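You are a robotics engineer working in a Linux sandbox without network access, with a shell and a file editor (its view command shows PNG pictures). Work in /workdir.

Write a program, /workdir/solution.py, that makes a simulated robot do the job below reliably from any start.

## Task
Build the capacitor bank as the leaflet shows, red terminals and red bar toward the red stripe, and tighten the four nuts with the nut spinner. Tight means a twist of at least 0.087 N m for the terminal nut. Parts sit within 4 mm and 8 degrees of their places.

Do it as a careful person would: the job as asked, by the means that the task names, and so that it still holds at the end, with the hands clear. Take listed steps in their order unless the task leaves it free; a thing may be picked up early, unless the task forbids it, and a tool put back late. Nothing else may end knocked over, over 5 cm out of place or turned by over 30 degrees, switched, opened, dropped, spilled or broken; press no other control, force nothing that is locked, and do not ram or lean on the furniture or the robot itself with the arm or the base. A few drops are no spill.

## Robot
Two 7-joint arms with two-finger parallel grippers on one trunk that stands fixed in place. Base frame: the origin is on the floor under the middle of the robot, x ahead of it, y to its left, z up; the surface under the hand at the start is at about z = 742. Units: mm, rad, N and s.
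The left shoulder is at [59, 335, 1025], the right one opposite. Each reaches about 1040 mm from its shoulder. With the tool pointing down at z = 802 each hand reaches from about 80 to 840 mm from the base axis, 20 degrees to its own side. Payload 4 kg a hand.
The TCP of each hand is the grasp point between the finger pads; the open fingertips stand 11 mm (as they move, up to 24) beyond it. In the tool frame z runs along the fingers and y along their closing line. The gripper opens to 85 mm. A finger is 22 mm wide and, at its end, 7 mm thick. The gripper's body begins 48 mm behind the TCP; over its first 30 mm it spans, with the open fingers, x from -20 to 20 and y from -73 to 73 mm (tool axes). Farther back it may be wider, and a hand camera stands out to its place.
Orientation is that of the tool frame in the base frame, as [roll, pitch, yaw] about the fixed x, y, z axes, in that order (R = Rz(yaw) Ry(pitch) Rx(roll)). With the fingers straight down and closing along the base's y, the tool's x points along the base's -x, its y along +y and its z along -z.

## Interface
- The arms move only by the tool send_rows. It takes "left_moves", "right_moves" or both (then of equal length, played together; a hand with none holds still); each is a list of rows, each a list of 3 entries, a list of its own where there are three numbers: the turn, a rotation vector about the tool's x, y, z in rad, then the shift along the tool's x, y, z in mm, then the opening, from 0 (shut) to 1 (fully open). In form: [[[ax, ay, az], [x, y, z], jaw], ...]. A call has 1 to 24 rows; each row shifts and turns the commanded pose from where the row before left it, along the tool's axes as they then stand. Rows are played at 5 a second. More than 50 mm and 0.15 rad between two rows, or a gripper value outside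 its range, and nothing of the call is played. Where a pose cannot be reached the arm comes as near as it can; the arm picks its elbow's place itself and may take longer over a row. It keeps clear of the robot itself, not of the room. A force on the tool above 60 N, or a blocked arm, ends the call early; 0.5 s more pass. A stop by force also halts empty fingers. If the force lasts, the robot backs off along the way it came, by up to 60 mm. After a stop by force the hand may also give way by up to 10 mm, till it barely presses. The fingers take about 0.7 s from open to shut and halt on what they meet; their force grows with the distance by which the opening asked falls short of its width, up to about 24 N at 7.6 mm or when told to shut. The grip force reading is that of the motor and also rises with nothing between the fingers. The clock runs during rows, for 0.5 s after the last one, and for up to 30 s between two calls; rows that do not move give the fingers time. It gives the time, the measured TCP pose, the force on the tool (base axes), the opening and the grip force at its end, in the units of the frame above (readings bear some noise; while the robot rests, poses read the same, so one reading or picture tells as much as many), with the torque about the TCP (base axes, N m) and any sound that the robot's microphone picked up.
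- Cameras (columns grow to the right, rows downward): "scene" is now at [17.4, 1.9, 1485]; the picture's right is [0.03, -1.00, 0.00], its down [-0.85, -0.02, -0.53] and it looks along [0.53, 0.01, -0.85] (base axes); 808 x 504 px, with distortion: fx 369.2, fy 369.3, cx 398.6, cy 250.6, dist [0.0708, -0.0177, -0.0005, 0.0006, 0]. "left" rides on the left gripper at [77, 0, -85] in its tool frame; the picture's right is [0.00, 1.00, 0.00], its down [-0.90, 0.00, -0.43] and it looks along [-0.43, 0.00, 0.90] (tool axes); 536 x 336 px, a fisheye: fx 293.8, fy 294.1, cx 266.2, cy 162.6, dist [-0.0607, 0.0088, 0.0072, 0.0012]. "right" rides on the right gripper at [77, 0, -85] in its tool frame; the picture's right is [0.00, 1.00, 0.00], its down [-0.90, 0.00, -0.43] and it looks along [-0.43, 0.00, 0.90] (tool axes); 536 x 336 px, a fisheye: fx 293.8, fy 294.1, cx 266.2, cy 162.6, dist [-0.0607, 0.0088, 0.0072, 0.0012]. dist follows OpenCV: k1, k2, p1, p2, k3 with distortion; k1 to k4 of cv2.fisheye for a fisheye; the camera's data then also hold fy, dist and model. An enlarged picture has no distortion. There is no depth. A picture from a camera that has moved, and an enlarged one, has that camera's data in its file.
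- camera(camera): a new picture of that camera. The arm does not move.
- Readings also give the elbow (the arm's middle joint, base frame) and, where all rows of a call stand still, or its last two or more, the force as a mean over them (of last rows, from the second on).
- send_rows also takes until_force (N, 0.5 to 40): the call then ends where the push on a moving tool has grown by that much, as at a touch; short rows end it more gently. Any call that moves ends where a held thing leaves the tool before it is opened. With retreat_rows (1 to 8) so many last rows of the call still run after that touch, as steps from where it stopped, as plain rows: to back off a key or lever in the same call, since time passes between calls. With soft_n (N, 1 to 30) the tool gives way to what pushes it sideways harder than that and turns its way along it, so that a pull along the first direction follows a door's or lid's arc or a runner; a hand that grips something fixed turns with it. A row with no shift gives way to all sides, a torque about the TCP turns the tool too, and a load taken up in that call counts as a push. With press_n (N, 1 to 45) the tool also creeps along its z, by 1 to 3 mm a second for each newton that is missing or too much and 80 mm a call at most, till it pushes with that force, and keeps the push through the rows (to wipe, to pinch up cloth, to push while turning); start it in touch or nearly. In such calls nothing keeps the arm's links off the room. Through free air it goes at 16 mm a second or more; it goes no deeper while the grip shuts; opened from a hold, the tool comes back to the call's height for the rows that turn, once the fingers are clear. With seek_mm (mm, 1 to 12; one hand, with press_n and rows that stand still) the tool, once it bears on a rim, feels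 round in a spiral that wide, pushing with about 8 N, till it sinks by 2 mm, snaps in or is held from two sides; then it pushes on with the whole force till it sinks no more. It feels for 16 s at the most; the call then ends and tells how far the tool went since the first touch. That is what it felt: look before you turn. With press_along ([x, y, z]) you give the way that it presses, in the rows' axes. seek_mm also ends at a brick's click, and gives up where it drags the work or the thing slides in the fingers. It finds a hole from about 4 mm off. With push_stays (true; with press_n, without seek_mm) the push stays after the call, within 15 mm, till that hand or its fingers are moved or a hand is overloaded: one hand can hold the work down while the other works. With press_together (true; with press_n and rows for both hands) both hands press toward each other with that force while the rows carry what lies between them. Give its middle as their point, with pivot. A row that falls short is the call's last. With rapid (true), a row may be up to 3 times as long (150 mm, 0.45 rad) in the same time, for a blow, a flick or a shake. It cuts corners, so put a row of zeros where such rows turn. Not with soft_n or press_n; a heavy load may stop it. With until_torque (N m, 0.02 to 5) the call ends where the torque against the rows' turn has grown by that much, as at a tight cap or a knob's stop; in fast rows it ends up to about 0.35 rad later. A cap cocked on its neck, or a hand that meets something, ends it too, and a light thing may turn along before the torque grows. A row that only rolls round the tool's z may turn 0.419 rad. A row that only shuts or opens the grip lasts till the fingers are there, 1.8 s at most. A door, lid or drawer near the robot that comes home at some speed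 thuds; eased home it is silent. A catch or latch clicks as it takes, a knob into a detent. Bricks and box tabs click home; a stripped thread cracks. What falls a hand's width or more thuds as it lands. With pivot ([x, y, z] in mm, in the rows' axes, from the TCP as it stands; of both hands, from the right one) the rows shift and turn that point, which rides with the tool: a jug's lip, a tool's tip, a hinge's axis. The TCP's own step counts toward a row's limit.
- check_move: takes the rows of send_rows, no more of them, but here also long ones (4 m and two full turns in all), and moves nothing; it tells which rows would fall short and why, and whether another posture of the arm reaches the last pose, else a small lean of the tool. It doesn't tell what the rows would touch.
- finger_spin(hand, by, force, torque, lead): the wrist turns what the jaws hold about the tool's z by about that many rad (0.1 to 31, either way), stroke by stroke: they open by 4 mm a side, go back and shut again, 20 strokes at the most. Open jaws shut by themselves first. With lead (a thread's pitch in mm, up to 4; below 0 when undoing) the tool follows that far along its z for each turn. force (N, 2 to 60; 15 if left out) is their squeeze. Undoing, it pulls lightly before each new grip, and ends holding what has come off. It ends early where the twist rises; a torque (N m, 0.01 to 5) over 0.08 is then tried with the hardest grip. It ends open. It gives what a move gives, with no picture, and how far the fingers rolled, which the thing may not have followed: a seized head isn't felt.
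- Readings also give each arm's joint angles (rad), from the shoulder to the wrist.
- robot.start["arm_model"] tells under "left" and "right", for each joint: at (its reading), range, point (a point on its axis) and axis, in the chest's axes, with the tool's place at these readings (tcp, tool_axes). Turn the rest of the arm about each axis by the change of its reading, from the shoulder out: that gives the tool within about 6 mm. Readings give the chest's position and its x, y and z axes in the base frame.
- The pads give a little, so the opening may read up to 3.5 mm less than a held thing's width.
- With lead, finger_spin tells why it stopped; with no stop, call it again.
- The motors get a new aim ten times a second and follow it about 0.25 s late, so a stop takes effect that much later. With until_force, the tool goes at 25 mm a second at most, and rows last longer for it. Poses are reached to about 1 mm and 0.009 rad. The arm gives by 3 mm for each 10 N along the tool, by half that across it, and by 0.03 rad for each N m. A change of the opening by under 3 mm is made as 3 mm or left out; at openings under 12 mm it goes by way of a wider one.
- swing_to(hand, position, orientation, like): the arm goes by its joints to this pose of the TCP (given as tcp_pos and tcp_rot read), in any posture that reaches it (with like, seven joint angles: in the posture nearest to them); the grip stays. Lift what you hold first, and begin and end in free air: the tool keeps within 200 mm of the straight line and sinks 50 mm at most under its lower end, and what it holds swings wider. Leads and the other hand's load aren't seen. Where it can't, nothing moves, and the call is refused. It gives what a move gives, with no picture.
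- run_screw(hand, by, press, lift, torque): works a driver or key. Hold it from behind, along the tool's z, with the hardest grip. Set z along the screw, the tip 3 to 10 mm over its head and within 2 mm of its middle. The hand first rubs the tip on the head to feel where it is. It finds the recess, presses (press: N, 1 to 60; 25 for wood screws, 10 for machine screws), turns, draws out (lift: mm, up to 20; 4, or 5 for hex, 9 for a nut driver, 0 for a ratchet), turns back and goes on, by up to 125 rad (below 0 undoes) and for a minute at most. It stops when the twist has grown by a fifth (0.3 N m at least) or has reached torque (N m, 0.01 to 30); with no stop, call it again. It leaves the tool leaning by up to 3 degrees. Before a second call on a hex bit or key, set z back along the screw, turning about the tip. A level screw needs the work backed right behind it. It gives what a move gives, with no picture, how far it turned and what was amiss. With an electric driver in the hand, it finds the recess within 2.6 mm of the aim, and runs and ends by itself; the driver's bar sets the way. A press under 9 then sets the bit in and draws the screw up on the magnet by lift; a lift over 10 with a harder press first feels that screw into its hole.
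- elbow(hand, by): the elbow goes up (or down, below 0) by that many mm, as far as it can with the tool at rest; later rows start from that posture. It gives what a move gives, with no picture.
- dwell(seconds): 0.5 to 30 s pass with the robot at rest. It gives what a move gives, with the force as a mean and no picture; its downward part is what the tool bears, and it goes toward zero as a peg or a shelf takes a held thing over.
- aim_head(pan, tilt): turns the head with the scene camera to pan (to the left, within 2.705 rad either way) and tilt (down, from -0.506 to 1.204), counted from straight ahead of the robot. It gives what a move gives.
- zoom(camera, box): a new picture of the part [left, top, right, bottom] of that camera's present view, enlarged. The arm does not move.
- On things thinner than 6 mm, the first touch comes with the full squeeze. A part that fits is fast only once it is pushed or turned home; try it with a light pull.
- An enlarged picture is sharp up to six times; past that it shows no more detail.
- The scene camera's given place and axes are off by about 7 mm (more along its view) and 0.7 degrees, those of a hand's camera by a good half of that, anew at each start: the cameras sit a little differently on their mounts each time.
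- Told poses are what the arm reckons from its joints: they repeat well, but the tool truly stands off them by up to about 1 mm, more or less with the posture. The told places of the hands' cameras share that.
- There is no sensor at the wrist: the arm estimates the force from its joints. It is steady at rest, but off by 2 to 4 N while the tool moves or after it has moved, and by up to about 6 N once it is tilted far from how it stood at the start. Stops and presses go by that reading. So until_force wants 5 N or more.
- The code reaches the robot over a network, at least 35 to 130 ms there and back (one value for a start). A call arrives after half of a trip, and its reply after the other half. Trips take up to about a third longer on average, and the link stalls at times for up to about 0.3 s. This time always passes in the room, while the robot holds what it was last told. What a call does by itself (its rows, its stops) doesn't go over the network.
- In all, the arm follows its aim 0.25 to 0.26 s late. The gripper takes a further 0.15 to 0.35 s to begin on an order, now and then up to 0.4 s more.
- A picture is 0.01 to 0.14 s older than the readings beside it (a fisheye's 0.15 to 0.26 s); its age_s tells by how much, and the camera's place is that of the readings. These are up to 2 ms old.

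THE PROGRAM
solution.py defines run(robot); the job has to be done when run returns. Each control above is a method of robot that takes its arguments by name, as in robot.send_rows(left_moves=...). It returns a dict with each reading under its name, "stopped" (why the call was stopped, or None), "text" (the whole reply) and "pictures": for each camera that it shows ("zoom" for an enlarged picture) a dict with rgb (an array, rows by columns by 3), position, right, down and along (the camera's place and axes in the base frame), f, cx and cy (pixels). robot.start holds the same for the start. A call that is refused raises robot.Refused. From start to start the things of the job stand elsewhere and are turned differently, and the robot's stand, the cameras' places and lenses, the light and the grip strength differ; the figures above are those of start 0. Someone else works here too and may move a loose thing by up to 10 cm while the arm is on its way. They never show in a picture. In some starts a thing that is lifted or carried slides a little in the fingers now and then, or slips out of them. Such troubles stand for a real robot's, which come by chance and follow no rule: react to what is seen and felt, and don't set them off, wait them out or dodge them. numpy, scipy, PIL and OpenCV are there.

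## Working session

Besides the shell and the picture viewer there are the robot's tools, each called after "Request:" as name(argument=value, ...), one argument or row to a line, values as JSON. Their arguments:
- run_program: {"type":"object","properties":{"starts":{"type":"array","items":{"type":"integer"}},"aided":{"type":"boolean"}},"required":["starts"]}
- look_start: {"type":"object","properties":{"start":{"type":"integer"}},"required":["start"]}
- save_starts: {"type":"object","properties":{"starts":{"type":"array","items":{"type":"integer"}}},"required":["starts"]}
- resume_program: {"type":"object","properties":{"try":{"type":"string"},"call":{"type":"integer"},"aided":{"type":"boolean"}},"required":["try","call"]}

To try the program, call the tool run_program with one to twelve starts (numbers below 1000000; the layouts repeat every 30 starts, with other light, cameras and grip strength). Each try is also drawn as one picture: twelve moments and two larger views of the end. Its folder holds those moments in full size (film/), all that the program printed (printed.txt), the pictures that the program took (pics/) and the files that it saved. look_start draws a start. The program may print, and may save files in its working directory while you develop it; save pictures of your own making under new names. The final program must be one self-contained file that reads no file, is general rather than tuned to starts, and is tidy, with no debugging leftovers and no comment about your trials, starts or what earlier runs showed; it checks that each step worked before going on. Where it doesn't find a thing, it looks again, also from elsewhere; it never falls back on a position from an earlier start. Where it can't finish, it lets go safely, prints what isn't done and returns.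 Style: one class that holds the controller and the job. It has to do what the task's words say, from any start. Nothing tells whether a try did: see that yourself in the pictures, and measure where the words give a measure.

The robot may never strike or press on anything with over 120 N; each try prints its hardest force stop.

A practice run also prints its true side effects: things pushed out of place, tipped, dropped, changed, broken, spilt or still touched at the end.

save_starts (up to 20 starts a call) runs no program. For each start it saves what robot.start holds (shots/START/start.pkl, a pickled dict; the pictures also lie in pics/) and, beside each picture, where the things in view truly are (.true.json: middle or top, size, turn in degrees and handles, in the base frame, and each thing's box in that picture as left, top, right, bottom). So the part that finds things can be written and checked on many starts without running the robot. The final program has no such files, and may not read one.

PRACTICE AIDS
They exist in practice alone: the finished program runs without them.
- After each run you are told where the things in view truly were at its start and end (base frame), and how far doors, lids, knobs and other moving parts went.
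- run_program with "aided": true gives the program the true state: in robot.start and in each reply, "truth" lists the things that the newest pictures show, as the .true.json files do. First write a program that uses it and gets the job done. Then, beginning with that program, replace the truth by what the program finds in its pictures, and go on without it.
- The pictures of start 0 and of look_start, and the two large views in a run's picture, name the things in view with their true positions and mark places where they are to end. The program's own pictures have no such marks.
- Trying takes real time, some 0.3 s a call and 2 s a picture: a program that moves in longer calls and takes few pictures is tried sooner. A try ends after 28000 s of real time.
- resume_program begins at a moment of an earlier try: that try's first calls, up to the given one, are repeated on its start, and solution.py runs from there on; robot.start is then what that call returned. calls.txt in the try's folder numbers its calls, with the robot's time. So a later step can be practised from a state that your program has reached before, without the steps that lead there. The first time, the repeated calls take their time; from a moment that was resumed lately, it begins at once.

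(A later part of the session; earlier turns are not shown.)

Request:
run_program(
  starts=[60,61,63,65,71,72,2,4],
)

```text
start 60: the program ran to its end; ended at 1705 s after 962 calls; force stops 0; side effects: none; picture: runs/018_start60/film.png
truly, at the start (base frame, mm): capacitor clamp plate middle [458.0, 44.0, 756.0], turned -27.0 degrees; brown stud capacitor middle [624.0, 276.0, 790.0], turned 128.0 degrees; brown stud capacitor middle [430.0, -85.0, 790.0], turned 20.0 degrees; cream insulating barrier middle [557.0, -91.0, 753.0], turned -140.0 degrees; red bus bar middle [663.0, 118.0, 755.0], turned 105.0 degrees; blue bus bar middle [368.0, 234.0, 755.0], turned -158.0 degrees; terminal nut middle [579.0, 133.0, 760.0], turned -90.0 degrees; terminal nut middle [579.0, 91.0, 760.0], turned -90.0 degrees; terminal nut middle [579.0, 49.0, 760.0], turned -90.0 degrees; terminal nut middle [579.0, 7.0, 760.0], turned -90.0 degrees; nut spinner middle [492.0, -218.0, 757.0], turned 10.0 degrees; yellow test lead middle [445.0, -373.0, 744.0]; wooden peg holder middle [579.0, 70.0, 752.0], turned -90.0 degrees; tested charger middle [682.0, -400.0, 786.0], turned -90.0 degrees; green test lead middle [335.0, -373.0, 744.0]; capacitor bank leaflet middle [806.0, 116.0, 874.0], turned -86.0 degrees
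truly, at the end (base frame, mm): capacitor clamp plate middle [458.0, 44.0, 756.0], turned -27.0 degrees; brown stud capacitor middle [486.0, 29.0, 795.0], turned -24.0 degrees; brown stud capacitor middle [431.0, 58.0, 795.0], turned -32.0 degrees; cream insulating barrier middle [459.0, 44.0, 838.0], turned -28.0 degrees; red bus bar middle [454.0, 34.0, 846.0], turned -28.0 degrees; blue bus bar middle [464.0, 53.0, 846.0], turned 153.0 degrees; terminal nut middle [425.0, 49.0, 839.0], turned 173.0 degrees; terminal nut middle [490.0, 39.0, 843.0], turned 174.0 degrees; terminal nut middle [481.0, 19.0, 843.0], turned 123.0 degrees; terminal nut middle [437.0, 68.0, 843.0], turned 168.0 degrees; green banana plug middle [357.0, -522.0, 748.0], turned -90.0 degrees; yellow banana plug middle [422.0, -522.0, 748.0], turned -91.0 degrees; green banana plug middle [312.0, -522.0, 748.0], turned -91.0 degrees; yellow banana plug middle [467.0, -522.0, 748.0], turned -90.0 degrees; green test lead middle [335.0, -373.0, 744.0]
ip left 0 -> 29.40 F [-0.2, -2.7, 2.4] w 29.4
[898 t1548 r2755] grip right 56 -> 56.00 F [-1.0, 0.5, -1.6] w 56.0
[899 t1549 r2757] hand_over left (-60.0 0.0 0.0 | 90.0 0.0 90.0) 30.00 -> None
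[904 t1566 r2784] take_spinner left -> None
   [908] fit nut q=1.00 (424.3 48.2 841.4 | 0.0 0.0 134.4) d=(0.2 -0.2 -0.0 | 0.0 0.0 3.1)
[908 t1574 r2799] sees left (424.2 48.0 1040.5 | 180.0 0.0 110.8) [nut 1] -> True
   [912] fit spinner q=0.27 (452.4 -26.5 1009.3 | -101.7 89.9 -81.0) d=(0.9 -0.0 0.1 | 0.0 -0.2 -0.1)
   [912] fit spinner q=0.88 (450.6 -26.6 1009.0 | 144.7 89.0 165.4) d=(1.2 0.5 -1.6 | 0.0 0.6 0.6)
[912 t1576 r2805] check_hold left -> True (0.5 -1.6 61.2 | -43.1 -89.1 -46.9) [  1.9   -3.1  195.51]
[919 t1598 r2856] stroke w0.5 L(0.1 -0.9 -6.2) T(-0.0 0.0 -6.6) idle 0.07 elbow [114.1, 53.0, 1337.0] 
[923 t1615 r2899] stroke w1.0 L(-0.5 0.2 -6.4) T(0.5 -1.0 -12.0) idle 0.05 elbow [115.1, 70.0, 1350.9] 
[924 t1617 r2902] stroke w1.5 L(-0.5 0.8 -7.0) idle 0.06 elbow [115.0, 67.9, 1350.0] 
Trouble: row 4 steps farther than a row can; nothing moved
[924 t1617 r2902] attempt tighten_nuts -> False
=== MARK tighten_nuts  call 925 t 1618.0
   [936] fit spinner q=0.35 (422.9 14.1 1032.4 | 162.8 89.1 63.0) d=(-2.2 -0.2 -0.2 | -0.0 0.1 -0.1)
   [936] fit spinner q=0.47 (424.7 12.2 1034.8 | 106.6 87.2 6.9) d=(-4.6 0.9 1.4 | -0.0 0.1 1.2)
[936 t1646 r2958] check_hold left -> True (0.5 -1.6 61.2 | -43.1 -89.1 -46.9) [  1.9   -3.1  195.51]
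[938 t1659 r2979] lower right (420.0 0.0 1030.0 | -80.0 90.0 0.0) -> -0.20 F [-1.0, -1.2, -1.1] w 56.0
[940 t1662 r2984] grip right 0 -> 27.20 F [-0.4, -1.4, -1.7] w 27.2
[941 t1664 r2987] grip left 56 -> 56.30 F [0.1, 0.7, 2.4] w 56.3
[942 t1665 r2989] hand_over right (0.0 0.0 13.5 | 180.0 0.0 0.0) 27 -> None
   [952] fit spinner q=0.84 (473.4 -222.7 786.1 | -0.1 2.6 9.5) d=(-0.0 -0.5 2.0 | -0.0 0.7 -0.1)
[952 t1690 r3034] check_hold right -> True (-0.0 0.5 11.5 | 180.0 -0.7 0.1) [134.27   0.77  13.21]
[954 t1692 r3039] lower right (473.8 -221.3 761.1 | -180.0 1.5 9.9) 6 -> 5.07 F [0.1, 0.0, 1.2] w 27.2
[955 t1694 r3041] grip right 50 -> 49.90 F [0.4, 0.1, 1.5] w 49.9
[956 t1696 r3042] let_go right 50 -> None
[956 t1696 r3042] put_down right (473.5 -221.9 754.6 | 0.0 2.2 9.8) -> None
[956 t1696 r3042] return_spinner left -> None
[958 t1704 r3052] attempt clear_hands -> True
=== MARK clear_hands  call 959 t 1705.4
Not done: tightening the nuts and laying the spinner back; straightening the capacitor 1; straightening the capacitor 2

start 61: the program ran to its end; ended at 2190 s after 1152 calls; force stops 0; side effects: none; picture: runs/018_start61/film.png
truly, at the start (base frame, mm): capacitor clamp plate middle [405.0, 76.0, 756.0], turned -100.0 degrees; brown stud capacitor middle [432.0, 217.0, 790.0], turned 10.0 degrees; brown stud capacitor middle [265.0, 259.0, 790.0], turned 57.0 degrees; cream insulating barrier middle [484.0, 313.0, 753.0], turned -86.0 degrees; red bus bar middle [277.0, 156.0, 755.0], turned 65.0 degrees; blue bus bar middle [324.0, -80.0, 755.0], turned 133.0 degrees; terminal nut middle [551.0, 65.0, 760.0], turned -84.0 degrees; terminal nut middle [556.0, 23.0, 760.0], turned -84.0 degrees; terminal nut middle [560.0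, -18.0, 760.0], turned -84.0 degrees; terminal nut middle [565.0, -60.0, 760.0], turned -84.0 degrees; nut spinner middle [495.0, -202.0, 757.0], turned -7.0 degrees; wooden peg holder middle [558.0, 3.0, 752.0], turned -84.0 degrees; capacitor bank leaflet middle [744.0, 23.0, 874.0], turned -86.0 degrees; tested charger middle [632.0, -400.0, 786.0], turned -90.0 degrees; yellow test lead middle [395.0, -373.0, 744.0]; green test lead middle [285.0, -373.0, 744.0]
truly, at the end (base frame, mm): capacitor clamp plate middle [405.0, 75.0, 756.0], turned -100.0 degrees; brown stud capacitor middle [400.0, 45.0, 795.0], turned -97.0 degrees; brown stud capacitor middle [411.0, 105.0, 795.0], turned -102.0 degrees; cream insulating barrier middle [406.0, 76.0, 838.0], turned -100.0 degrees; red bus bar middle [395.0, 76.0, 846.0], turned -100.0 degrees; blue bus bar middle [416.0, 74.0, 846.0], turned 80.0 degrees; terminal nut middle [400.0, 108.0, 837.0], turned 32.0 degrees; terminal nut middle [411.0, 44.0, 837.0], turned 42.0 degrees; terminal nut middle [389.0, 47.0, 839.0], turned 72.0 degrees; terminal nut middle [421.0, 103.0, 841.0], turned 120.0 degrees; yellow banana plug middle [372.0, -522.0, 748.0], turned -91.0 degrees; yellow banana plug middle [417.0, -522.0, 748.0], turned -90.0 degrees; green banana plug middle [307.0, -522.0, 748.0], turned -90.0 degrees; yellow test lead middle [395.0, -373.0, 744.0]; green banana plug middle [262.0, -522.0, 748.0], turned -91.0 degrees
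0.3)
[1083 t2077 r4241] sight left spinner [ 474.  -204.   755.3] -> False
[1087 t2086 r4254] survey -> None
   [1091] fit spinner q=0.44 (464.6 -196.8 754.5 | -0.0 2.2 -7.8) d=(-0.4 0.2 -0.0 | -0.0 0.0 0.2)
[1091 t2096 r4268] sight left spinner [ 474.  -204.   755.3] -> False
[1095 t2104 r4278] sight left spinner [330. 220. 742.] -> False
[1099 t2108 r4285] sight left spinner [330.  40. 742.] -> False
   [1103] fit spinner q=0.09 (384.9 -208.7 754.5 | 0.0 2.2 -165.1) d=(-0.8 4.1 -0.0 | 0.0 0.0 -1.1)
[1103 t2113 r4293] sight left spinner [ 330. -140.  742.] -> False
   [1109] fit spinner q=0.07 (387.4 -211.2 754.9 | 0.0 2.2 -160.9) d=(-2.2 1.0 -0.1 | 0.0 0.0 -0.9)
[1109 t2126 r4310] sight right spinner [ 330. -320.  742.] -> False
[1115 t2136 r4323] sight left spinner [500. 220. 742.] -> False
[1119 t2140 r4329] sight left spinner [500.  40. 742.] -> False
   [1123] fit spinner q=0.56 (469.6 -197.5 754.5 | 0.0 2.2 -7.2) d=(0.9 -2.4 0.0 | -0.0 0.0 0.8)
[1123 t2144 r4336] sight left spinner [ 500. -140.  742.] -> True
[1123 t2144 r4336] plan spinner -> [1, right, (0.0 0.0 13.5 | 180.0 0.0 0.0), 0]
   [1129] fit spinner q=0.59 (469.2 -198.4 754.9 | 0.0 2.2 -7.0) d=(2.5 0.5 0.1 | -0.0 0.0 1.0)
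[1129 t2158 r4354] sight right spinner [ 469.59 -197.49  754.45] -> True
   [1134] fit spinner q=0.59 (469.2 -197.9 754.9 | 0.0 2.2 -7.5) d=(-0.0 0.5 -0.0 | 0.0 0.0 -0.5)
[1138 t2172 r4373] lower right (469.7 -197.9 768.4 | 180.0 2.2 -7.5) -> -0.72 F [-1.9, 2.4, 2.7] w 49.9
[1140 t2174 r4377] grip right 0 -> 27.10 F [-2.5, 2.0, 2.6] w 27.1
   [1145] fit spinner q=0.89 (469.9 -198.4 795.7 | -0.0 2.6 -7.1) d=(-0.0 -0.3 -2.5 | 0.0 0.6 0.4)
[1145 t2178 r4386] check_hold right -> True (-0.0 0.3 16.1 | -180.0 -0.6 -0.4) [134.25  -0.66  17.4 ]
[1145 t2178 r4386] pick right spinner (0.0 0.0 13.5 | 180.0 0.0 0.0) -> True
[1145 t2178 r4386] fetch spinner [(420.0 0.0 1016.5 | 0.0 0.0 -100.0)] [right] -> [right, 0]
   [1146] send_rows {} => ['stopped in row 6 (right hand): the held thing left the tool; the commanded pose is now the measured one']
Trouble: the right hand did not arrive (stopped in row 6 (right hand): the held thing left the tool; the commanded pose is now the measured one)
[1146 t2180 r4390] attempt tighten_nuts -> False
=== MARK tighten_nuts  call 1147 t 2181.3
[1149 t2188 r4403] attempt clear_hands -> True
=== MARK clear_hands  call 1150 t 2189.6
Not done: tightening the nuts and laying the spinner back; straightening the capacitor 1; straightening the capacitor 2

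start 63: the program ran to its end; ended at 521 s after 313 calls; force stops 0; side effects: none; picture: runs/018_start63/film.png
truly, at the start (base frame, mm): capacitor clamp plate middle [543.0, 170.0, 756.0], turned 159.0 degrees; brown stud capacitor middle [338.0, -101.0, 790.0], turned -147.0 degrees; brown stud capacitor middle [367.0, 200.0, 790.0], turned -5.0 degrees; cream insulating barrier middle [578.0, -192.0, 753.0], turned 168.0 degrees; red bus bar middle [436.0, -162.0, 755.0], turned 81.0 degrees; blue bus bar middle [336.0, -18.0, 755.0], turned -165.0 degrees; terminal nut middle [452.0, 45.0, 760.0], turned -75.0 degrees; terminal nut middle [463.0, 5.0, 760.0], turned -75.0 degrees; terminal nut middle [474.0, -36.0, 760.0], turned -75.0 degrees; terminal nut middle [485.0, -76.0, 760.0], turned -75.0 degrees; wooden peg holder middle [468.0, -16.0, 752.0], turned -75.0 degrees; nut spinner middle [389.0, -275.0, 757.0], turned 4.0 degrees; capacitor bank leaflet middle [794.0, 10.0, 874.0], turned -95.0 degrees
truly, at the end (base frame, mm): capacitor clamp plate middle [543.0, 170.0, 756.0], turned 159.0 degrees; brown stud capacitor middle [572.0, 159.0, 795.0], turned 161.0 degrees; brown stud capacitor middle [514.0, 180.0, 795.0], turned 158.0 degrees; cream insulating barrier middle [544.0, 170.0, 838.0], turned 159.0 degrees; red bus bar middle [470.0, -165.0, 744.0], turned 74.0 degrees; blue bus bar middle [336.0, -18.0, 755.0], turned -165.0 degrees; terminal nut middle [452.0, 45.0, 760.0], turned -75.0 degrees; terminal nut middle [463.0, 5.0, 760.0], turned -75.0 degrees; terminal nut middle [474.0, -36.0, 760.0], turned -75.0 degrees; terminal nut middle [485.0, -76.0, 760.0], turned -75.0 degrees; green test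 lead middle [335.0, -473.0, 744.0]; yellow test lead middle [445.0, -473.0, 744.0]
 bar [(547.6 180.8 831.0 | 0.0 0.0 158.8)] -> [left, 0]
   [221] send_rows {} => ['stopped in row 4 (left hand): the held thing left the tool; the commanded pose is now the measured one']
Trouble: the left hand did not arrive (stopped in row 4 (left hand): the held thing left the tool; the commanded pose is now the measured one)
   [227] fit plate q=0.96 (543.0 169.5 740.7 | 0.0 0.0 158.8) d=(0.1 -0.4 0.0 | 0.0 0.0 -1.2)
[227 t381 r621] sight left plate [518. 146. 742.] -> True
[231 t387 r631] survey -> None
   [235] fit red bar q=0.19 (476.4 -160.4 740.7 | 0.0 0.0 88.4) d=(-1.6 -5.3 0.0 | 0.0 0.0 -3.6)
[235 t397 r644] sight left red bar [ 466. -166.  742.] -> False
[239 t405 r658] survey -> None
   [243] fit red bar q=0.17 (476.3 -160.3 740.7 | 0.0 0.0 88.7) d=(-1.5 -5.3 0.0 | 0.0 0.0 -3.3)
[243 t415 r670] sight left red bar [ 466. -166.  742.] -> False
[247 t424 r683] survey -> None
   [251] fit red bar q=0.19 (476.5 -160.7 740.7 | 0.0 0.0 88.2) d=(-1.9 -5.4 0.0 | 0.0 0.0 -3.8)
[251 t432 r696] sight left red bar [ 466. -166.  742.] -> False
[255 t438 r705] sight left red bar [330. 220. 742.] -> False
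[259 t443 r712] sight left red bar [330.  40. 742.] -> False
[263 t447 r719] sight left red bar [ 330. -140.  742.] -> False
[269 t458 r737] sight right red bar [ 330. -320.  742.] -> False
[275 t466 r751] sight left red bar [500. 220. 742.] -> False
[279 t470 r759] sight left red bar [500.  40. 742.] -> False
   [283] fit red bar q=0.15 (467.6 -161.4 740.7 | 0.0 0.0 103.5) d=(-2.3 3.5 0.0 | 0.0 0.0 11.5)
[283 t474 r767] sight left red bar [ 500. -140.  742.] -> False
[289 t485 r784] sight right red bar [ 500. -320.  742.] -> False
   [295] fit red bar q=0.16 (563.5 198.6 740.7 | 0.0 0.0 152.0) d=(1.2 1.0 0.0 | 0.0 0.0 -4.0)
[295 t496 r803] sight left red bar [650. 220. 742.] -> False
[299 t500 r811] sight left red bar [650.  40. 742.] -> False
[303 t504 r819] sight left red bar [ 650. -140.  742.] -> False
[309 t515 r836] sight right red bar [ 650. -320.  742.] -> False
Trouble: the red bar is nowhere to be seen
[309 t515 r836] attempt g red bar -> False
=== MARK g red bar call 310 t 515.8
[312 t520 r844] attempt clear_hands -> True
=== MARK clear_hands  call 313 t 521.2
Not done: mounting the red bar; mounting the blue bar; starting nut 1; starting nut 2; starting nut 3; starting nut 4; straightening the capacitor 1; straightening the capacitor 2; tightening the nuts and laying the spinner back; straightening the capacitor 1; straightening the capacitor 2

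start 65: the program ran to its end; ended at 835 s after 539 calls; force stops 0; side effects: none; picture: runs/018_start65/film.png
truly, at the start (base frame, mm): capacitor clamp plate middle [401.0, -86.0, 756.0], turned -76.0 degrees; brown stud capacitor middle [557.0, 9.0, 790.0], turned -108.0 degrees; brown stud capacitor middle [516.0, -113.0, 790.0], turned -12.0 degrees; cream insulating barrier middle [595.0, -201.0, 753.0], turned -14.0 degrees; red bus bar middle [529.0, 118.0, 755.0], turned 172.0 degrees; blue bus bar middle [379.0, -341.0, 755.0], turned 112.0 degrees; terminal nut middle [638.0, 79.0, 760.0], turned -94.0 degrees; terminal nut middle [635.0, 37.0, 760.0], turned -94.0 degrees; terminal nut middle [633.0, -5.0, 760.0], turned -94.0 degrees; terminal nut middle [630.0, -46.0, 760.0], turned -94.0 degrees; nut spinner middle [564.0, -356.0, 757.0], turned 9.0 degrees; wooden peg holder middle [634.0, 16.0, 752.0], turned -94.0 degrees; yellow test lead middle [495.0, -523.0, 744.0]; green test lead middle [385.0, -523.0, 744.0]; capacitor bank leaflet middle [857.0, 28.0, 874.0], turned -90.0 degrees; tested charger middle [732.0, -550.0, 786.0], turned -90.0 degrees
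truly, at the end (base frame, mm): capacitor clamp plate middle [378.0, -53.0, 756.0], turned -152.0 degrees; brown stud capacitor middle [405.0, -38.0, 795.0], turned -162.0 degrees; brown stud capacitor middle [350.0, -69.0, 795.0], turned -157.0 degrees; cream insulating barrier middle [377.0, -53.0, 838.0], turned -151.0 degrees; red bus bar middle [373.0, -42.0, 846.0], turned -151.0 degrees; blue bus bar middle [381.0, -63.0, 846.0], turned 30.0 degrees; terminal nut middle [401.0, -27.0, 843.0], turned 42.0 degrees; terminal nut middle [354.0, -79.0, 843.0], turned 45.0 degrees; terminal nut middle [346.0, -58.0, 843.0], turned 61.0 degrees; terminal nut middle [408.0, -48.0, 843.0], turned 151.0 degrees; green test lead middle [385.0, -523.0, 744.0]
 | 0.0 0.0 -15.5)
   [493] fit nut q=0.37 (411.0 -47.8 841.4 | 0.0 0.0 84.6) d=(0.7 0.9 0.0 | 0.0 0.0 17.3)
   [497] fit nut q=0.33 (411.5 -49.9 841.4 | 0.0 0.0 61.1) d=(-1.0 -0.3 0.0 | 0.0 0.0 -6.2)
   [497] fit nut q=0.47 (411.8 -48.4 841.4 | 0.0 0.0 88.8) d=(0.4 -0.2 0.0 | 0.0 0.0 1.5)
   [497] fit nut q=0.50 (411.8 -48.4 841.4 | 0.0 0.0 28.5) d=(0.4 0.1 0.0 | 0.0 0.0 -18.7)
   [501] fit nut q=0.50 (410.6 -48.3 841.4 | 0.0 0.0 85.5) d=(0.1 1.1 0.0 | 0.0 0.0 18.2)
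   [505] fit nut q=0.50 (410.8 -48.6 841.4 | 0.0 0.0 81.8) d=(-0.2 0.8 0.0 | 0.0 0.0 14.5)
   [505] fit nut q=0.53 (410.5 -48.5 841.4 | 0.0 0.0 86.1) d=(0.2 1.2 0.0 | 0.0 0.0 -1.3)
[505 t762 r1331] sees left (405.3 -38.1 829.2 | -180.0 0.0 -151.7) [plate, nut 1, nut 4] -> False
Trouble: the plate or the nut 1 or the nut 4 is not seen in its place
   [511] fit plate q=0.89 (378.5 -52.6 741.4 | 0.0 0.0 -151.7) d=(4.7 -1.6 0.0 | 0.0 0.0 0.3)
[511 t783 r1357] sight left plate [378.47 -52.81 741.37] -> True
   [515] fit plate q=0.88 (378.0 -52.8 741.4 | 0.0 0.0 -151.7) d=(0.6 -0.0 0.0 | 0.0 0.0 0.1)
   [517] fit nut q=1.00 (401.3 -27.3 841.4 | 0.0 0.0 42.5) d=(0.0 -0.0 -0.0 | 0.0 0.0 0.1)
   [519] fit nut q=0.43 (411.8 -48.2 841.4 | 0.0 0.0 85.3) d=(0.8 -0.3 0.0 | 0.0 0.0 18.0)
   [519] fit nut q=0.50 (411.7 -48.1 841.4 | 0.0 0.0 86.4) d=(0.7 -0.5 0.0 | 0.0 0.0 -1.0)
   [523] fit nut q=0.33 (410.8 -47.8 841.4 | 0.0 0.0 82.7) d=(0.7 0.7 0.0 | 0.0 0.0 15.4)
   [523] fit nut q=0.37 (411.0 -47.9 841.4 | 0.0 0.0 87.4) d=(0.9 0.2 0.0 | 0.0 0.0 0.1)
   [527] fit nut q=0.47 (410.5 -48.6 841.4 | 0.0 0.0 70.6) d=(-0.1 0.7 0.0 | 0.0 0.0 3.3)
   [527] fit nut q=0.50 (411.8 -48.2 841.4 | 0.0 0.0 34.5) d=(0.9 -0.0 0.0 | 0.0 0.0 -12.7)
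   [531] fit nut q=0.43 (410.4 -48.1 841.4 | 0.0 0.0 89.4) d=(0.3 1.0 0.0 | 0.0 0.0 22.2)
   [535] fit nut q=0.40 (410.6 -48.6 841.4 | 0.0 0.0 84.8) d=(-0.1 0.6 0.0 | 0.0 0.0 17.5)
   [535] fit nut q=0.47 (410.7 -49.1 841.4 | 0.0 0.0 85.7) d=(-0.3 0.5 0.0 | 0.0 0.0 -1.6)
[535 t818 r1404] sees left (405.8 -37.9 829.2 | 180.0 0.0 -151.7) [plate, nut 1, nut 4] -> False
Trouble: the plate or the nut 1 or the nut 4 is not seen in its place
[535 t818 r1404] attempt g capacitor 1 -> False
=== MARK g capacitor 1 call 536 t 819.5
[538 t834 r1421] attempt clear_hands -> True
=== MARK clear_hands  call 539 t 834.9
Not done: straightening the capacitor 1; straightening the capacitor 2; tightening the nuts and laying the spinner back; straightening the capacitor 1; straightening the capacitor 2

start 71: the program ran to its end; ended at 492 s after 296 calls; force stops 0; side effects: none; picture: runs/018_start71/film.png
truly, at the start (base frame, mm): capacitor clamp plate middle [476.0, -17.0, 756.0], turned -94.0 degrees; brown stud capacitor middle [480.0, 173.0, 790.0], turned 164.0 degrees; brown stud capacitor middle [650.0, 72.0, 790.0], turned 152.0 degrees; cream insulating barrier middle [363.0, -222.0, 753.0], turned -13.0 degrees; red bus bar middle [693.0, -32.0, 755.0], turned 83.0 degrees; blue bus bar middle [358.0, -41.0, 755.0], turned -92.0 degrees; terminal nut middle [577.0, 13.0, 760.0], turned -90.0 degrees; terminal nut middle [577.0, -29.0, 760.0], turned -90.0 degrees; terminal nut middle [577.0, -71.0, 760.0], turned -90.0 degrees; terminal nut middle [577.0, -113.0, 760.0], turned -90.0 degrees; wooden peg holder middle [577.0, -50.0, 752.0], turned -90.0 degrees; nut spinner middle [555.0, -195.0, 757.0], turned 17.0 degrees; capacitor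 bank leaflet middle [828.0, -115.0, 874.0], turned -88.0 degrees
truly, at the end (base frame, mm): capacitor clamp plate middle [476.0, -17.0, 756.0], turned -94.0 degrees; brown stud capacitor middle [473.0, -48.0, 795.0], turned -93.0 degrees; brown stud capacitor middle [478.0, 14.0, 795.0], turned -93.0 degrees; cream insulating barrier middle [476.0, -18.0, 838.0], turned 85.0 degrees; red bus bar middle [693.0, -32.0, 755.0], turned 83.0 degrees; blue bus bar middle [358.0, -41.0, 755.0], turned -92.0 degrees; terminal nut middle [577.0, 13.0, 760.0], turned -90.0 degrees; terminal nut middle [577.0, -29.0, 760.0], turned -90.0 degrees; terminal nut middle [577.0, -71.0, 760.0], turned -90.0 degrees; terminal nut middle [577.0, -113.0, 760.0], turned -90.0 degrees; green test lead middle [335.0, -473.0, 744.0]; yellow test lead middle [445.0, -473.0, 744.0]
sight left plate [ 330. -140.  742.] -> False
[218 t366 r547] sight right plate [ 330. -320.  742.] -> False
[224 t375 r556] sight left plate [500. 220. 742.] -> False
   [228] fit plate q=0.64 (476.1 -17.1 741.3 | 0.0 0.0 -93.9) d=(0.2 -2.8 0.0 | 0.0 0.0 -1.9)
[228 t379 r563] sight left plate [500.  40. 742.] -> True
   [232] fit red bar q=0.70 (693.1 -31.5 741.3 | 0.0 0.0 -96.4) d=(0.5 0.2 0.0 | 0.0 0.0 -0.4)
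   [232] fit red bar q=0.86 (693.3 -31.4 741.3 | 0.0 0.0 83.7) d=(-0.4 -0.3 0.0 | 0.0 0.0 -0.3)
[232 t383 r569] sight left red bar [684. -32. 742.] -> True
[232 t383 r569] plan red bar -> [-0.60, left, (0.0 -5.2 39.8 | 180.0 0.0 0.0), 0]
[232 t383 r569] plan red bar -> [-0.60, left, (0.0 -5.2 39.8 | 180.0 0.0 0.0), 0]
Trouble: the left hand did not arrive (out of reach)
[241 t403 r590] sight left plate [476.15 -17.14 741.25] -> False
[245 t410 r599] survey -> None
[249 t418 r609] sight left plate [468. -16. 742.] -> False
[253 t425 r618] survey -> None
[257 t432 r625] sight left plate [468. -16. 742.] -> False
[261 t437 r630] sight left plate [330. 220. 742.] -> False
   [265] fit plate q=0.05 (446.2 -11.6 741.3 | 0.0 0.0 84.5) d=(1.9 -3.0 0.0 | 0.0 0.0 4.5)
[265 t442 r635] sight left plate [330.  40. 742.] -> False
[269 t446 r640] sight left plate [ 330. -140.  742.] -> False
[275 t458 r654] sight right plate [ 330. -320.  742.] -> False
[281 t466 r663] sight left plate [500. 220. 742.] -> False
   [285] fit plate q=0.63 (476.0 -17.0 741.3 | 0.0 0.0 -93.9) d=(0.1 -3.0 0.0 | 0.0 0.0 -1.9)
[285 t470 r669] sight left plate [500.  40. 742.] -> True
   [289] fit red bar q=0.72 (693.2 -31.4 741.3 | 0.0 0.0 -96.3) d=(0.4 0.3 0.0 | 0.0 0.0 -0.3)
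   [289] fit red bar q=0.75 (693.3 -31.4 741.3 | 0.0 0.0 83.8) d=(-0.4 -0.4 0.0 | 0.0 0.0 -0.2)
[289 t475 r675] sight left red bar [684. -32. 742.] -> True
[289 t475 r675] plan red bar -> [-0.60, left, (0.0 -5.2 39.8 | 180.0 0.0 0.0), 0]
[289 t475 r676] plan red bar -> [-0.60, left, (0.0 -5.2 39.8 | 180.0 0.0 0.0), 0]
Trouble: the left hand did not arrive (out of reach)
[292 t481 r683] attempt g red bar -> False
=== MARK g red bar call 293 t 482.4
[295 t491 r693] attempt clear_hands -> True
=== MARK clear_hands  call 296 t 491.9
Not done: mounting the red bar; mounting the blue bar; starting nut 1; starting nut 2; starting nut 3; starting nut 4; straightening the capacitor 1; straightening the capacitor 2; tightening the nuts and laying the spinner back; straightening the capacitor 1; straightening the capacitor 2

start 72: the program ran to its end; ended at 861 s after 553 calls; force stops 0; side effects: none; picture: runs/018_start72/film.png
truly, at the start (base frame, mm): capacitor clamp plate middle [415.0, -80.0, 756.0], turned -90.0 degrees; brown stud capacitor middle [298.0, 2.0, 790.0], turned 115.0 degrees; brown stud capacitor middle [466.0, 107.0, 790.0], turned 81.0 degrees; cream insulating barrier middle [436.0, -241.0, 753.0], turned -77.0 degrees; red bus bar middle [488.0, -117.0, 755.0], turned -94.0 degrees; blue bus bar middle [269.0, -162.0, 755.0], turned 40.0 degrees; terminal nut middle [544.0, 5.0, 760.0], turned -88.0 degrees; terminal nut middle [545.0, -37.0, 760.0], turned -88.0 degrees; terminal nut middle [546.0, -79.0, 760.0], turned -88.0 degrees; terminal nut middle [547.0, -121.0, 760.0], turned -88.0 degrees; capacitor bank leaflet middle [698.0, -187.0, 874.0], turned -86.0 degrees; nut spinner middle [451.0, -367.0, 757.0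], turned 6.0 degrees; wooden peg holder middle [545.0, -58.0, 752.0], turned -88.0 degrees; tested charger middle [632.0, -550.0, 786.0], turned -90.0 degrees; yellow test lead middle [395.0, -523.0, 744.0]; green test lead middle [285.0, -523.0, 744.0]
truly, at the end (base frame, mm): capacitor clamp plate middle [414.0, -80.0, 756.0], turned -90.0 degrees; brown stud capacitor middle [414.0, -49.0, 795.0], turned -89.0 degrees; brown stud capacitor middle [414.0, -111.0, 795.0], turned -94.0 degrees; cream insulating barrier middle [414.0, -79.0, 838.0], turned -91.0 degrees; red bus bar middle [488.0, -117.0, 755.0], turned -94.0 degrees; blue bus bar middle [269.0, -162.0, 755.0], turned 40.0 degrees; wooden peg holder middle [545.0, -58.0, 752.0], turned -88.0 degrees; capacitor bank leaflet middle [698.0, -187.0, 874.0], turned -86.0 degrees; nut spinner middle [451.0, -367.0, 757.0], turned 6.0 degrees; yellow test lead middle [395.0, -523.0, 744.0]; green test lead middle [285.0, -523.0, 744.0]
[485 t753 r1072] sight left plate [330. 220. 742.] -> False
   [489] fit plate q=0.90 (414.1 -79.5 741.8 | 0.0 0.0 -90.2) d=(2.5 1.1 0.0 | 0.0 0.0 -2.2)
[489 t757 r1078] sight left plate [330.  40. 742.] -> True
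[493 t764 r1088] survey -> None
[495 t767 r1094] survey -> None
[497 t770 r1100] survey -> None
[501 t777 r1108] sight left red bar [330. 220. 742.] -> False
[505 t782 r1114] sight left red bar [330.  40. 742.] -> False
[509 t786 r1120] sight left red bar [ 330. -140.  742.] -> False
[515 t797 r1133] sight right red bar [ 330. -320.  742.] -> False
[521 t806 r1144] sight left red bar [500. 220. 742.] -> False
[525 t811 r1151] sight left red bar [500.  40. 742.] -> False
   [529] fit red bar q=0.94 (487.9 -116.5 741.8 | 0.0 0.0 -94.2) d=(-0.6 0.9 0.0 | 0.0 0.0 -2.2)
[529 t816 r1158] sight left red bar [ 500. -140.  742.] -> True
[529 t816 r1158] plan red bar -> [-1.16, left, (0.0 -5.2 39.8 | 180.0 0.0 0.0), 0]
[529 t816 r1158] plan red bar -> [-1.16, left, (0.0 -5.2 39.8 | 180.0 0.0 0.0), 0]
   [534] fit red bar q=0.89 (487.6 -116.4 741.8 | 0.0 0.0 -94.1) d=(-0.0 -0.3 0.0 | 0.0 0.0 0.1)
[536 t831 r1176] lower left (482.4 -116.1 781.6 | -180.0 0.0 -94.1) -> 9.52 F [2.7, 1.8, 0.8] w 16.9
[537 t832 r1178] pick left red bar (0.0 -5.2 39.8 | 180.0 0.0 0.0) -> False
   [541] fit red bar q=0.81 (488.4 -116.3 741.8 | 0.0 0.0 86.0) d=(-0.9 0.1 0.0 | 0.0 0.0 2.0)
[541 t836 r1183] sight left red bar [ 487.57 -116.43  741.81] -> True
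[541 t836 r1183] plan red bar -> [-0.53, left, (0.0 -5.2 39.8 | 180.0 0.0 0.0), 0]
[541 t836 r1184] plan red bar -> [-0.53, left, (0.0 -5.2 39.8 | 180.0 0.0 0.0), 0]
   [546] fit red bar q=0.84 (488.5 -117.5 741.8 | 0.0 0.0 85.9) d=(-1.2 -0.2 0.0 | 0.0 0.0 -0.1)
   [546] fit red bar q=0.96 (488.5 -117.5 741.8 | 0.0 0.0 -94.1) d=(1.2 0.1 0.0 | 0.0 0.0 -0.1)
Trouble: the left hand did not arrive (out of reach)
[548 t856 r1209] attempt g red bar -> False
=== MARK g red bar call 549 t 857.6
Trouble: the left hand did not arrive (out of reach)
Trouble: the left hand did not arrive (out of reach)
Trouble: the left hand did not arrive (out of reach)
[552 t860 r1213] attempt clear_hands -> False
=== MARK clear_hands  call 553 t 861.4
Not done: mounting the red bar; mounting the blue bar; starting nut 1; starting nut 2; starting nut 3; starting nut 4; straightening the capacitor 1; straightening the capacitor 2; tightening the nuts and laying the spinner back; straightening the capacitor 1; straightening the capacitor 2; clearing the hands

start 2: the program ran to its end; ended at 1370 s after 880 calls; force stops 0; side effects: none; picture: runs/018_start2/film.png
truly, at the start (base frame, mm): capacitor clamp plate middle [399.0, 156.0, 756.0], turned 94.0 degrees; brown stud capacitor middle [575.0, 232.0, 790.0], turned 165.0 degrees; brown stud capacitor middle [361.0, 316.0, 790.0], turned -159.0 degrees; cream insulating barrier middle [275.0, 126.0, 753.0], turned 67.0 degrees; red bus bar middle [418.0, -23.0, 755.0], turned 11.0 degrees; blue bus bar middle [490.0, -67.0, 755.0], turned 96.0 degrees; terminal nut middle [531.0, 148.0, 760.0], turned -95.0 degrees; terminal nut middle [527.0, 106.0, 760.0], turned -95.0 degrees; terminal nut middle [524.0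, 64.0, 760.0], turned -95.0 degrees; terminal nut middle [520.0, 22.0, 760.0], turned -95.0 degrees; nut spinner middle [334.0, -73.0, 757.0], turned 0.0 degrees; wooden peg holder middle [525.0, 85.0, 752.0], turned -95.0 degrees; capacitor bank leaflet middle [754.0, 146.0, 874.0], turned -84.0 degrees
truly, at the end (base frame, mm): capacitor clamp plate middle [400.0, 156.0, 756.0], turned 94.0 degrees; brown stud capacitor middle [398.0, 187.0, 795.0], turned 97.0 degrees; brown stud capacitor middle [403.0, 124.0, 795.0], turned 97.0 degrees; cream insulating barrier middle [401.0, 155.0, 838.0], turned 94.0 degrees; red bus bar middle [412.0, 156.0, 846.0], turned 94.0 degrees; blue bus bar middle [390.0, 154.0, 846.0], turned -86.0 degrees; terminal nut middle [413.0, 126.0, 843.0], turned 147.0 degrees; terminal nut middle [392.0, 123.0, 843.0], turned -82.0 degrees; terminal nut middle [388.0, 185.0, 843.0], turned 72.0 degrees; terminal nut middle [409.0, 188.0, 843.0], turned 179.0 degrees; yellow banana plug middle [372.0, -522.0, 748.0], turned -91.0 degrees; yellow banana plug middle [417.0, -522.0, 748.0], turned -90.0 degrees; green banana plug middle [307.0, -522.0, 748.0], turned -90.0 degrees; yellow test lead middle [395.0, -373.0, 744.0]; green banana plug middle [262.0, -522.0, 748.0], turned -91.0 degrees
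0.2, 1.3] w 29.2
[819 t1252 r2033] grip right 56 -> 56.20 F [-1.0, 0.0, -1.3] w 56.2
[820 t1253 r2035] hand_over left (-60.0 0.0 0.0 | 90.0 0.0 90.0) 30.00 -> None
[825 t1269 r2064] take_spinner left -> None
   [829] fit nut q=0.33 (396.1 128.6 842.0 | 0.0 0.0 155.3) d=(1.2 -1.3 0.0 | 0.0 0.0 6.5)
   [833] fit nut q=0.33 (396.8 126.1 842.0 | 0.0 0.0 132.9) d=(-0.7 0.4 0.0 | 0.0 0.0 -15.9)
   [833] fit nut q=0.40 (396.1 125.1 842.0 | 0.0 0.0 168.6) d=(-0.0 1.8 0.0 | 0.0 0.0 -0.2)
   [833] fit nut q=0.43 (396.1 124.9 842.0 | 0.0 0.0 108.5) d=(-1.3 1.4 0.0 | 0.0 0.0 -20.2)
   [837] fit nut q=0.47 (396.4 127.3 842.0 | 0.0 0.0 124.2) d=(0.3 -0.4 0.0 | 0.0 0.0 -24.6)
   [841] fit nut q=0.37 (395.8 126.7 842.0 | 0.0 0.0 140.7) d=(0.5 0.5 0.0 | 0.0 0.0 -8.1)
   [841] fit nut q=0.43 (395.9 126.9 842.0 | 0.0 0.0 -176.4) d=(0.6 0.0 0.0 | 0.0 0.0 14.8)
   [845] fit nut q=0.43 (396.0 127.7 842.0 | 0.0 0.0 142.2) d=(0.9 -0.5 0.0 | 0.0 0.0 -6.5)
   [845] fit nut q=0.53 (396.2 127.1 842.0 | 0.0 0.0 167.8) d=(0.3 -0.2 0.0 | 0.0 0.0 -1.1)
[845 t1295 r2115] sees left (396.5 126.8 1041.1 | 180.0 0.0 117.3) [nut 1] -> False
Trouble: the nut 1 is not seen in its place
[845 t1295 r2115] attempt tighten_nuts -> False
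=== MARK tighten_nuts  call 846 t 1296.1
   [857] fit spinner q=0.92 (422.4 12.9 1027.6 | 131.0 89.7 31.0) d=(1.9 0.5 0.4 | 0.0 0.1 0.4)
[857 t1321 r2166] check_hold left -> True (0.5 0.4 61.9 | -72.5 -89.6 -17.5) [  1.49   0.07 196.16]
[859 t1327 r2175] lower right (420.0 0.0 1030.0 | -80.0 90.0 0.0) -> -0.70 F [-0.4, -0.9, 0.2] w 56.2
[861 t1329 r2179] grip right 0 -> 27.40 F [-0.3, -1.1, 0.2] w 27.4
[862 t1331 r2181] grip left 56 -> 57.00 F [-0.5, 0.0, -0.8] w 57.0
[863 t1332 r2184] hand_over right (0.0 0.0 13.5 | 180.0 0.0 0.0) 27 -> None
   [873] fit spinner q=0.79 (314.5 -73.0 782.0 | -0.1 6.6 0.9) d=(-0.3 -0.4 -3.3 | 0.1 4.3 1.0)
[873 t1355 r2220] check_hold right -> True (-0.3 0.4 16.8 | -179.9 -4.3 -1.0) [133.64  -1.98  26.86]
[875 t1358 r2225] lower right (313.8 -72.6 765.9 | 180.0 -2.1 -1.4) 6 -> 3.16 F [-0.7, 1.5, 1.4] w 26.6
[876 t1359 r2227] grip right 50 -> 50.00 F [-0.7, 1.7, 0.8] w 50.0
[877 t1361 r2229] let_go right 50 -> None
[877 t1361 r2229] put_down right (314.1 -73.1 754.1 | 0.0 2.2 -0.4) -> None
[877 t1361 r2229] return_spinner left -> None
[879 t1368 r2237] attempt clear_hands -> True
=== MARK clear_hands  call 880 t 1369.6
Not done: tightening the nuts and laying the spinner back; straightening the capacitor 1; straightening the capacitor 2

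start 4: the program ran to its end; ended at 138 s after 57 calls; force stops 0; side effects: none; picture: runs/018_start4/film.png
truly, at the start (base frame, mm): capacitor clamp plate middle [446.0, 252.0, 756.0], turned -111.0 degrees; brown stud capacitor middle [325.0, 103.0, 790.0], turned -77.0 degrees; brown stud capacitor middle [352.0, -97.0, 790.0], turned 126.0 degrees; cream insulating barrier middle [446.0, -158.0, 753.0], turned 90.0 degrees; red bus bar middle [578.0, -66.0, 755.0], turned 123.0 degrees; blue bus bar middle [260.0, -126.0, 755.0], turned 91.0 degrees; terminal nut middle [485.0, 47.0, 760.0], turned -91.0 degrees; terminal nut middle [485.0, 5.0, 760.0], turned -91.0 degrees; terminal nut middle [484.0, -37.0, 760.0], turned -91.0 degrees; terminal nut middle [483.0, -79.0, 760.0], turned -91.0 degrees; nut spinner middle [421.0, -260.0, 757.0], turned -5.0 degrees; wooden peg holder middle [484.0, -16.0, 752.0], turned -91.0 degrees; capacitor bank leaflet middle [759.0, 32.0, 874.0], turned -89.0 degrees; yellow test lead middle [395.0, -423.0, 744.0]; green test lead middle [285.0, -423.0, 744.0]
truly, at the end (base frame, mm): capacitor clamp plate middle [446.0, 252.0, 756.0], turned -111.0 degrees; brown stud capacitor middle [325.0, 103.0, 790.0], turned -77.0 degrees; brown stud capacitor middle [352.0, -97.0, 790.0], turned 126.0 degrees; cream insulating barrier middle [446.0, -158.0, 753.0], turned 90.0 degrees; red bus bar middle [578.0, -66.0, 755.0], turned 123.0 degrees; blue bus bar middle [260.0, -126.0, 755.0], turned 91.0 degrees; terminal nut middle [485.0, 47.0, 760.0], turned -91.0 degrees; terminal nut middle [485.0, 5.0, 760.0], turned -91.0 degrees; terminal nut middle [484.0, -37.0, 760.0], turned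 -91.0 degrees; terminal nut middle [483.0, -79.0, 760.0], turned -91.0 degrees; yellow test lead middle [395.0, -423.0, 744.0]; yellow banana plug middle [372.0, -572.0, 748.0], turned -91.0 degrees; yellow banana plug middle [417.0, -572.0, 748.0], turned -90.0 degrees; green test lead middle [285.0, -423.0, 744.0]; green banana plug middle [307.0, -572.0, 748.0], turned -90.0 degrees
began at 11961.64
[6 t34 r57] survey -> None
Trouble: it found no way there; nothing moved
   [13] fit plate q=0.90 (445.7 247.1 739.0 | 0.0 0.0 -110.8) d=(-2.3 -0.1 -3.0 | 0.0 0.0 1.2)
   [34] fit plate q=0.86 (446.4 251.6 741.6 | 0.0 0.0 -110.8) d=(-4.4 -1.0 2.6 | 0.0 0.0 -0.0) mount (-1.6 -2.6 -4.6 | 0.1 0.2 0.1)
[34 t80 r143] calibrate left plate -> True
[34 t80 r143] sight left plate [448. 256. 742.] -> True
[38 t95 r170] survey -> None
Trouble: it found no way there; nothing moved
   [45] fit plate q=0.90 (445.9 251.6 741.6 | 0.0 0.0 -110.8) d=(-2.8 -0.1 0.0 | 0.0 0.0 1.2)
[45 t115 r200] sight left plate [448. 256. 742.] -> True
[49 t120 r211] survey -> None
Trouble: it found no way there; nothing moved
[50 t129 r223] attempt prepare -> False
=== MARK prepare  call 51 t 130.1
[53 t137 r235] attempt clear_hands -> True
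=== MARK clear_hands  call 54 t 138.0
Not done: finding the plate; mounting the capacitor 1; mounting the capacitor 2; mounting the barrier; mounting the red bar; mounting the blue bar; starting nut 1; starting nut 2; starting nut 3; starting nut 4; straightening the capacitor 1; straightening the capacitor 2; tightening the nuts and laying the spinner back; straightening the capacitor 1; straightening the capacitor 2
```

```bash
cd /workdir; ls; ls runs | tail -20; wc -l src/main.py dev/*.py; cat mk.sh pr.sh
```

```text
__pycache__
dev
mk.sh
mont.py
pics
pr.sh
runs
shots
solution.py
src
start0
008_start35
008_start41
008_start42
009_start43
010_start43
011_start43
012_start43
013_start43
014_start43
015_start43
016_start43
017_start43
018_start2
018_start4
018_start60
018_start61
018_start63
018_start65
018_start71
018_start72
  1288 src/main.py
    65 dev/ba.py
    94 dev/base.py
    19 dev/col.py
    22 dev/d2.py
    12 dev/d3.py
     7 dev/d4.py
    11 dev/d5.py
    16 dev/d6.py
    18 dev/d7.py
    12 dev/d8.py
    56 dev/dims.py
    15 dev/e1.py
    26 dev/e2.py
    32 dev/e3.py
    30 dev/h1.py
   106 dev/hook.py
    24 dev/ik.py
    11 dev/lay.py
    19 dev/m1.py
    41 dev/m2.py
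    10 dev/m3.py
    15 dev/m4.py
   793 dev/main_v1.py
  1076 dev/main_v2.py
    43 dev/mock.py
    11 dev/s1.py
    13 dev/s2.py
    16 dev/s3.py
    37 dev/t.py
    64 dev/vis.py
    39 dev/x1.py
    26 dev/x2.py
    15 dev/x3.py
    37 dev/x4.py
    12 dev/x5.py
    10 dev/x6.py
     4 dev/x7.py
  4145 total
#!/bin/bash
cd /workdir; cat src/main.py dev/hook.py dev/$1.py > solution.py; rm -rf dev/tickets; mkdir dev/tickets; python3 -m py_compile solution.py && date
#!/bin/bash
# compact log
awk '/ fit /{c[$1 $3]++; if(c[$1 $3]>1) next} /=> \[\]$/{next} {print}' /workdir/runs/$1*/printed.txt | sed -E "s/\('inal nut', \[5[0-9.]+, [0-9.]+, 760.0\], -79.0\), //g; s/the force on the tool changed by as much as was asked; the commanded pose now lies on the row's line, as far along as the tool got/FORCE/" | cut -c1-${2:-230}
```

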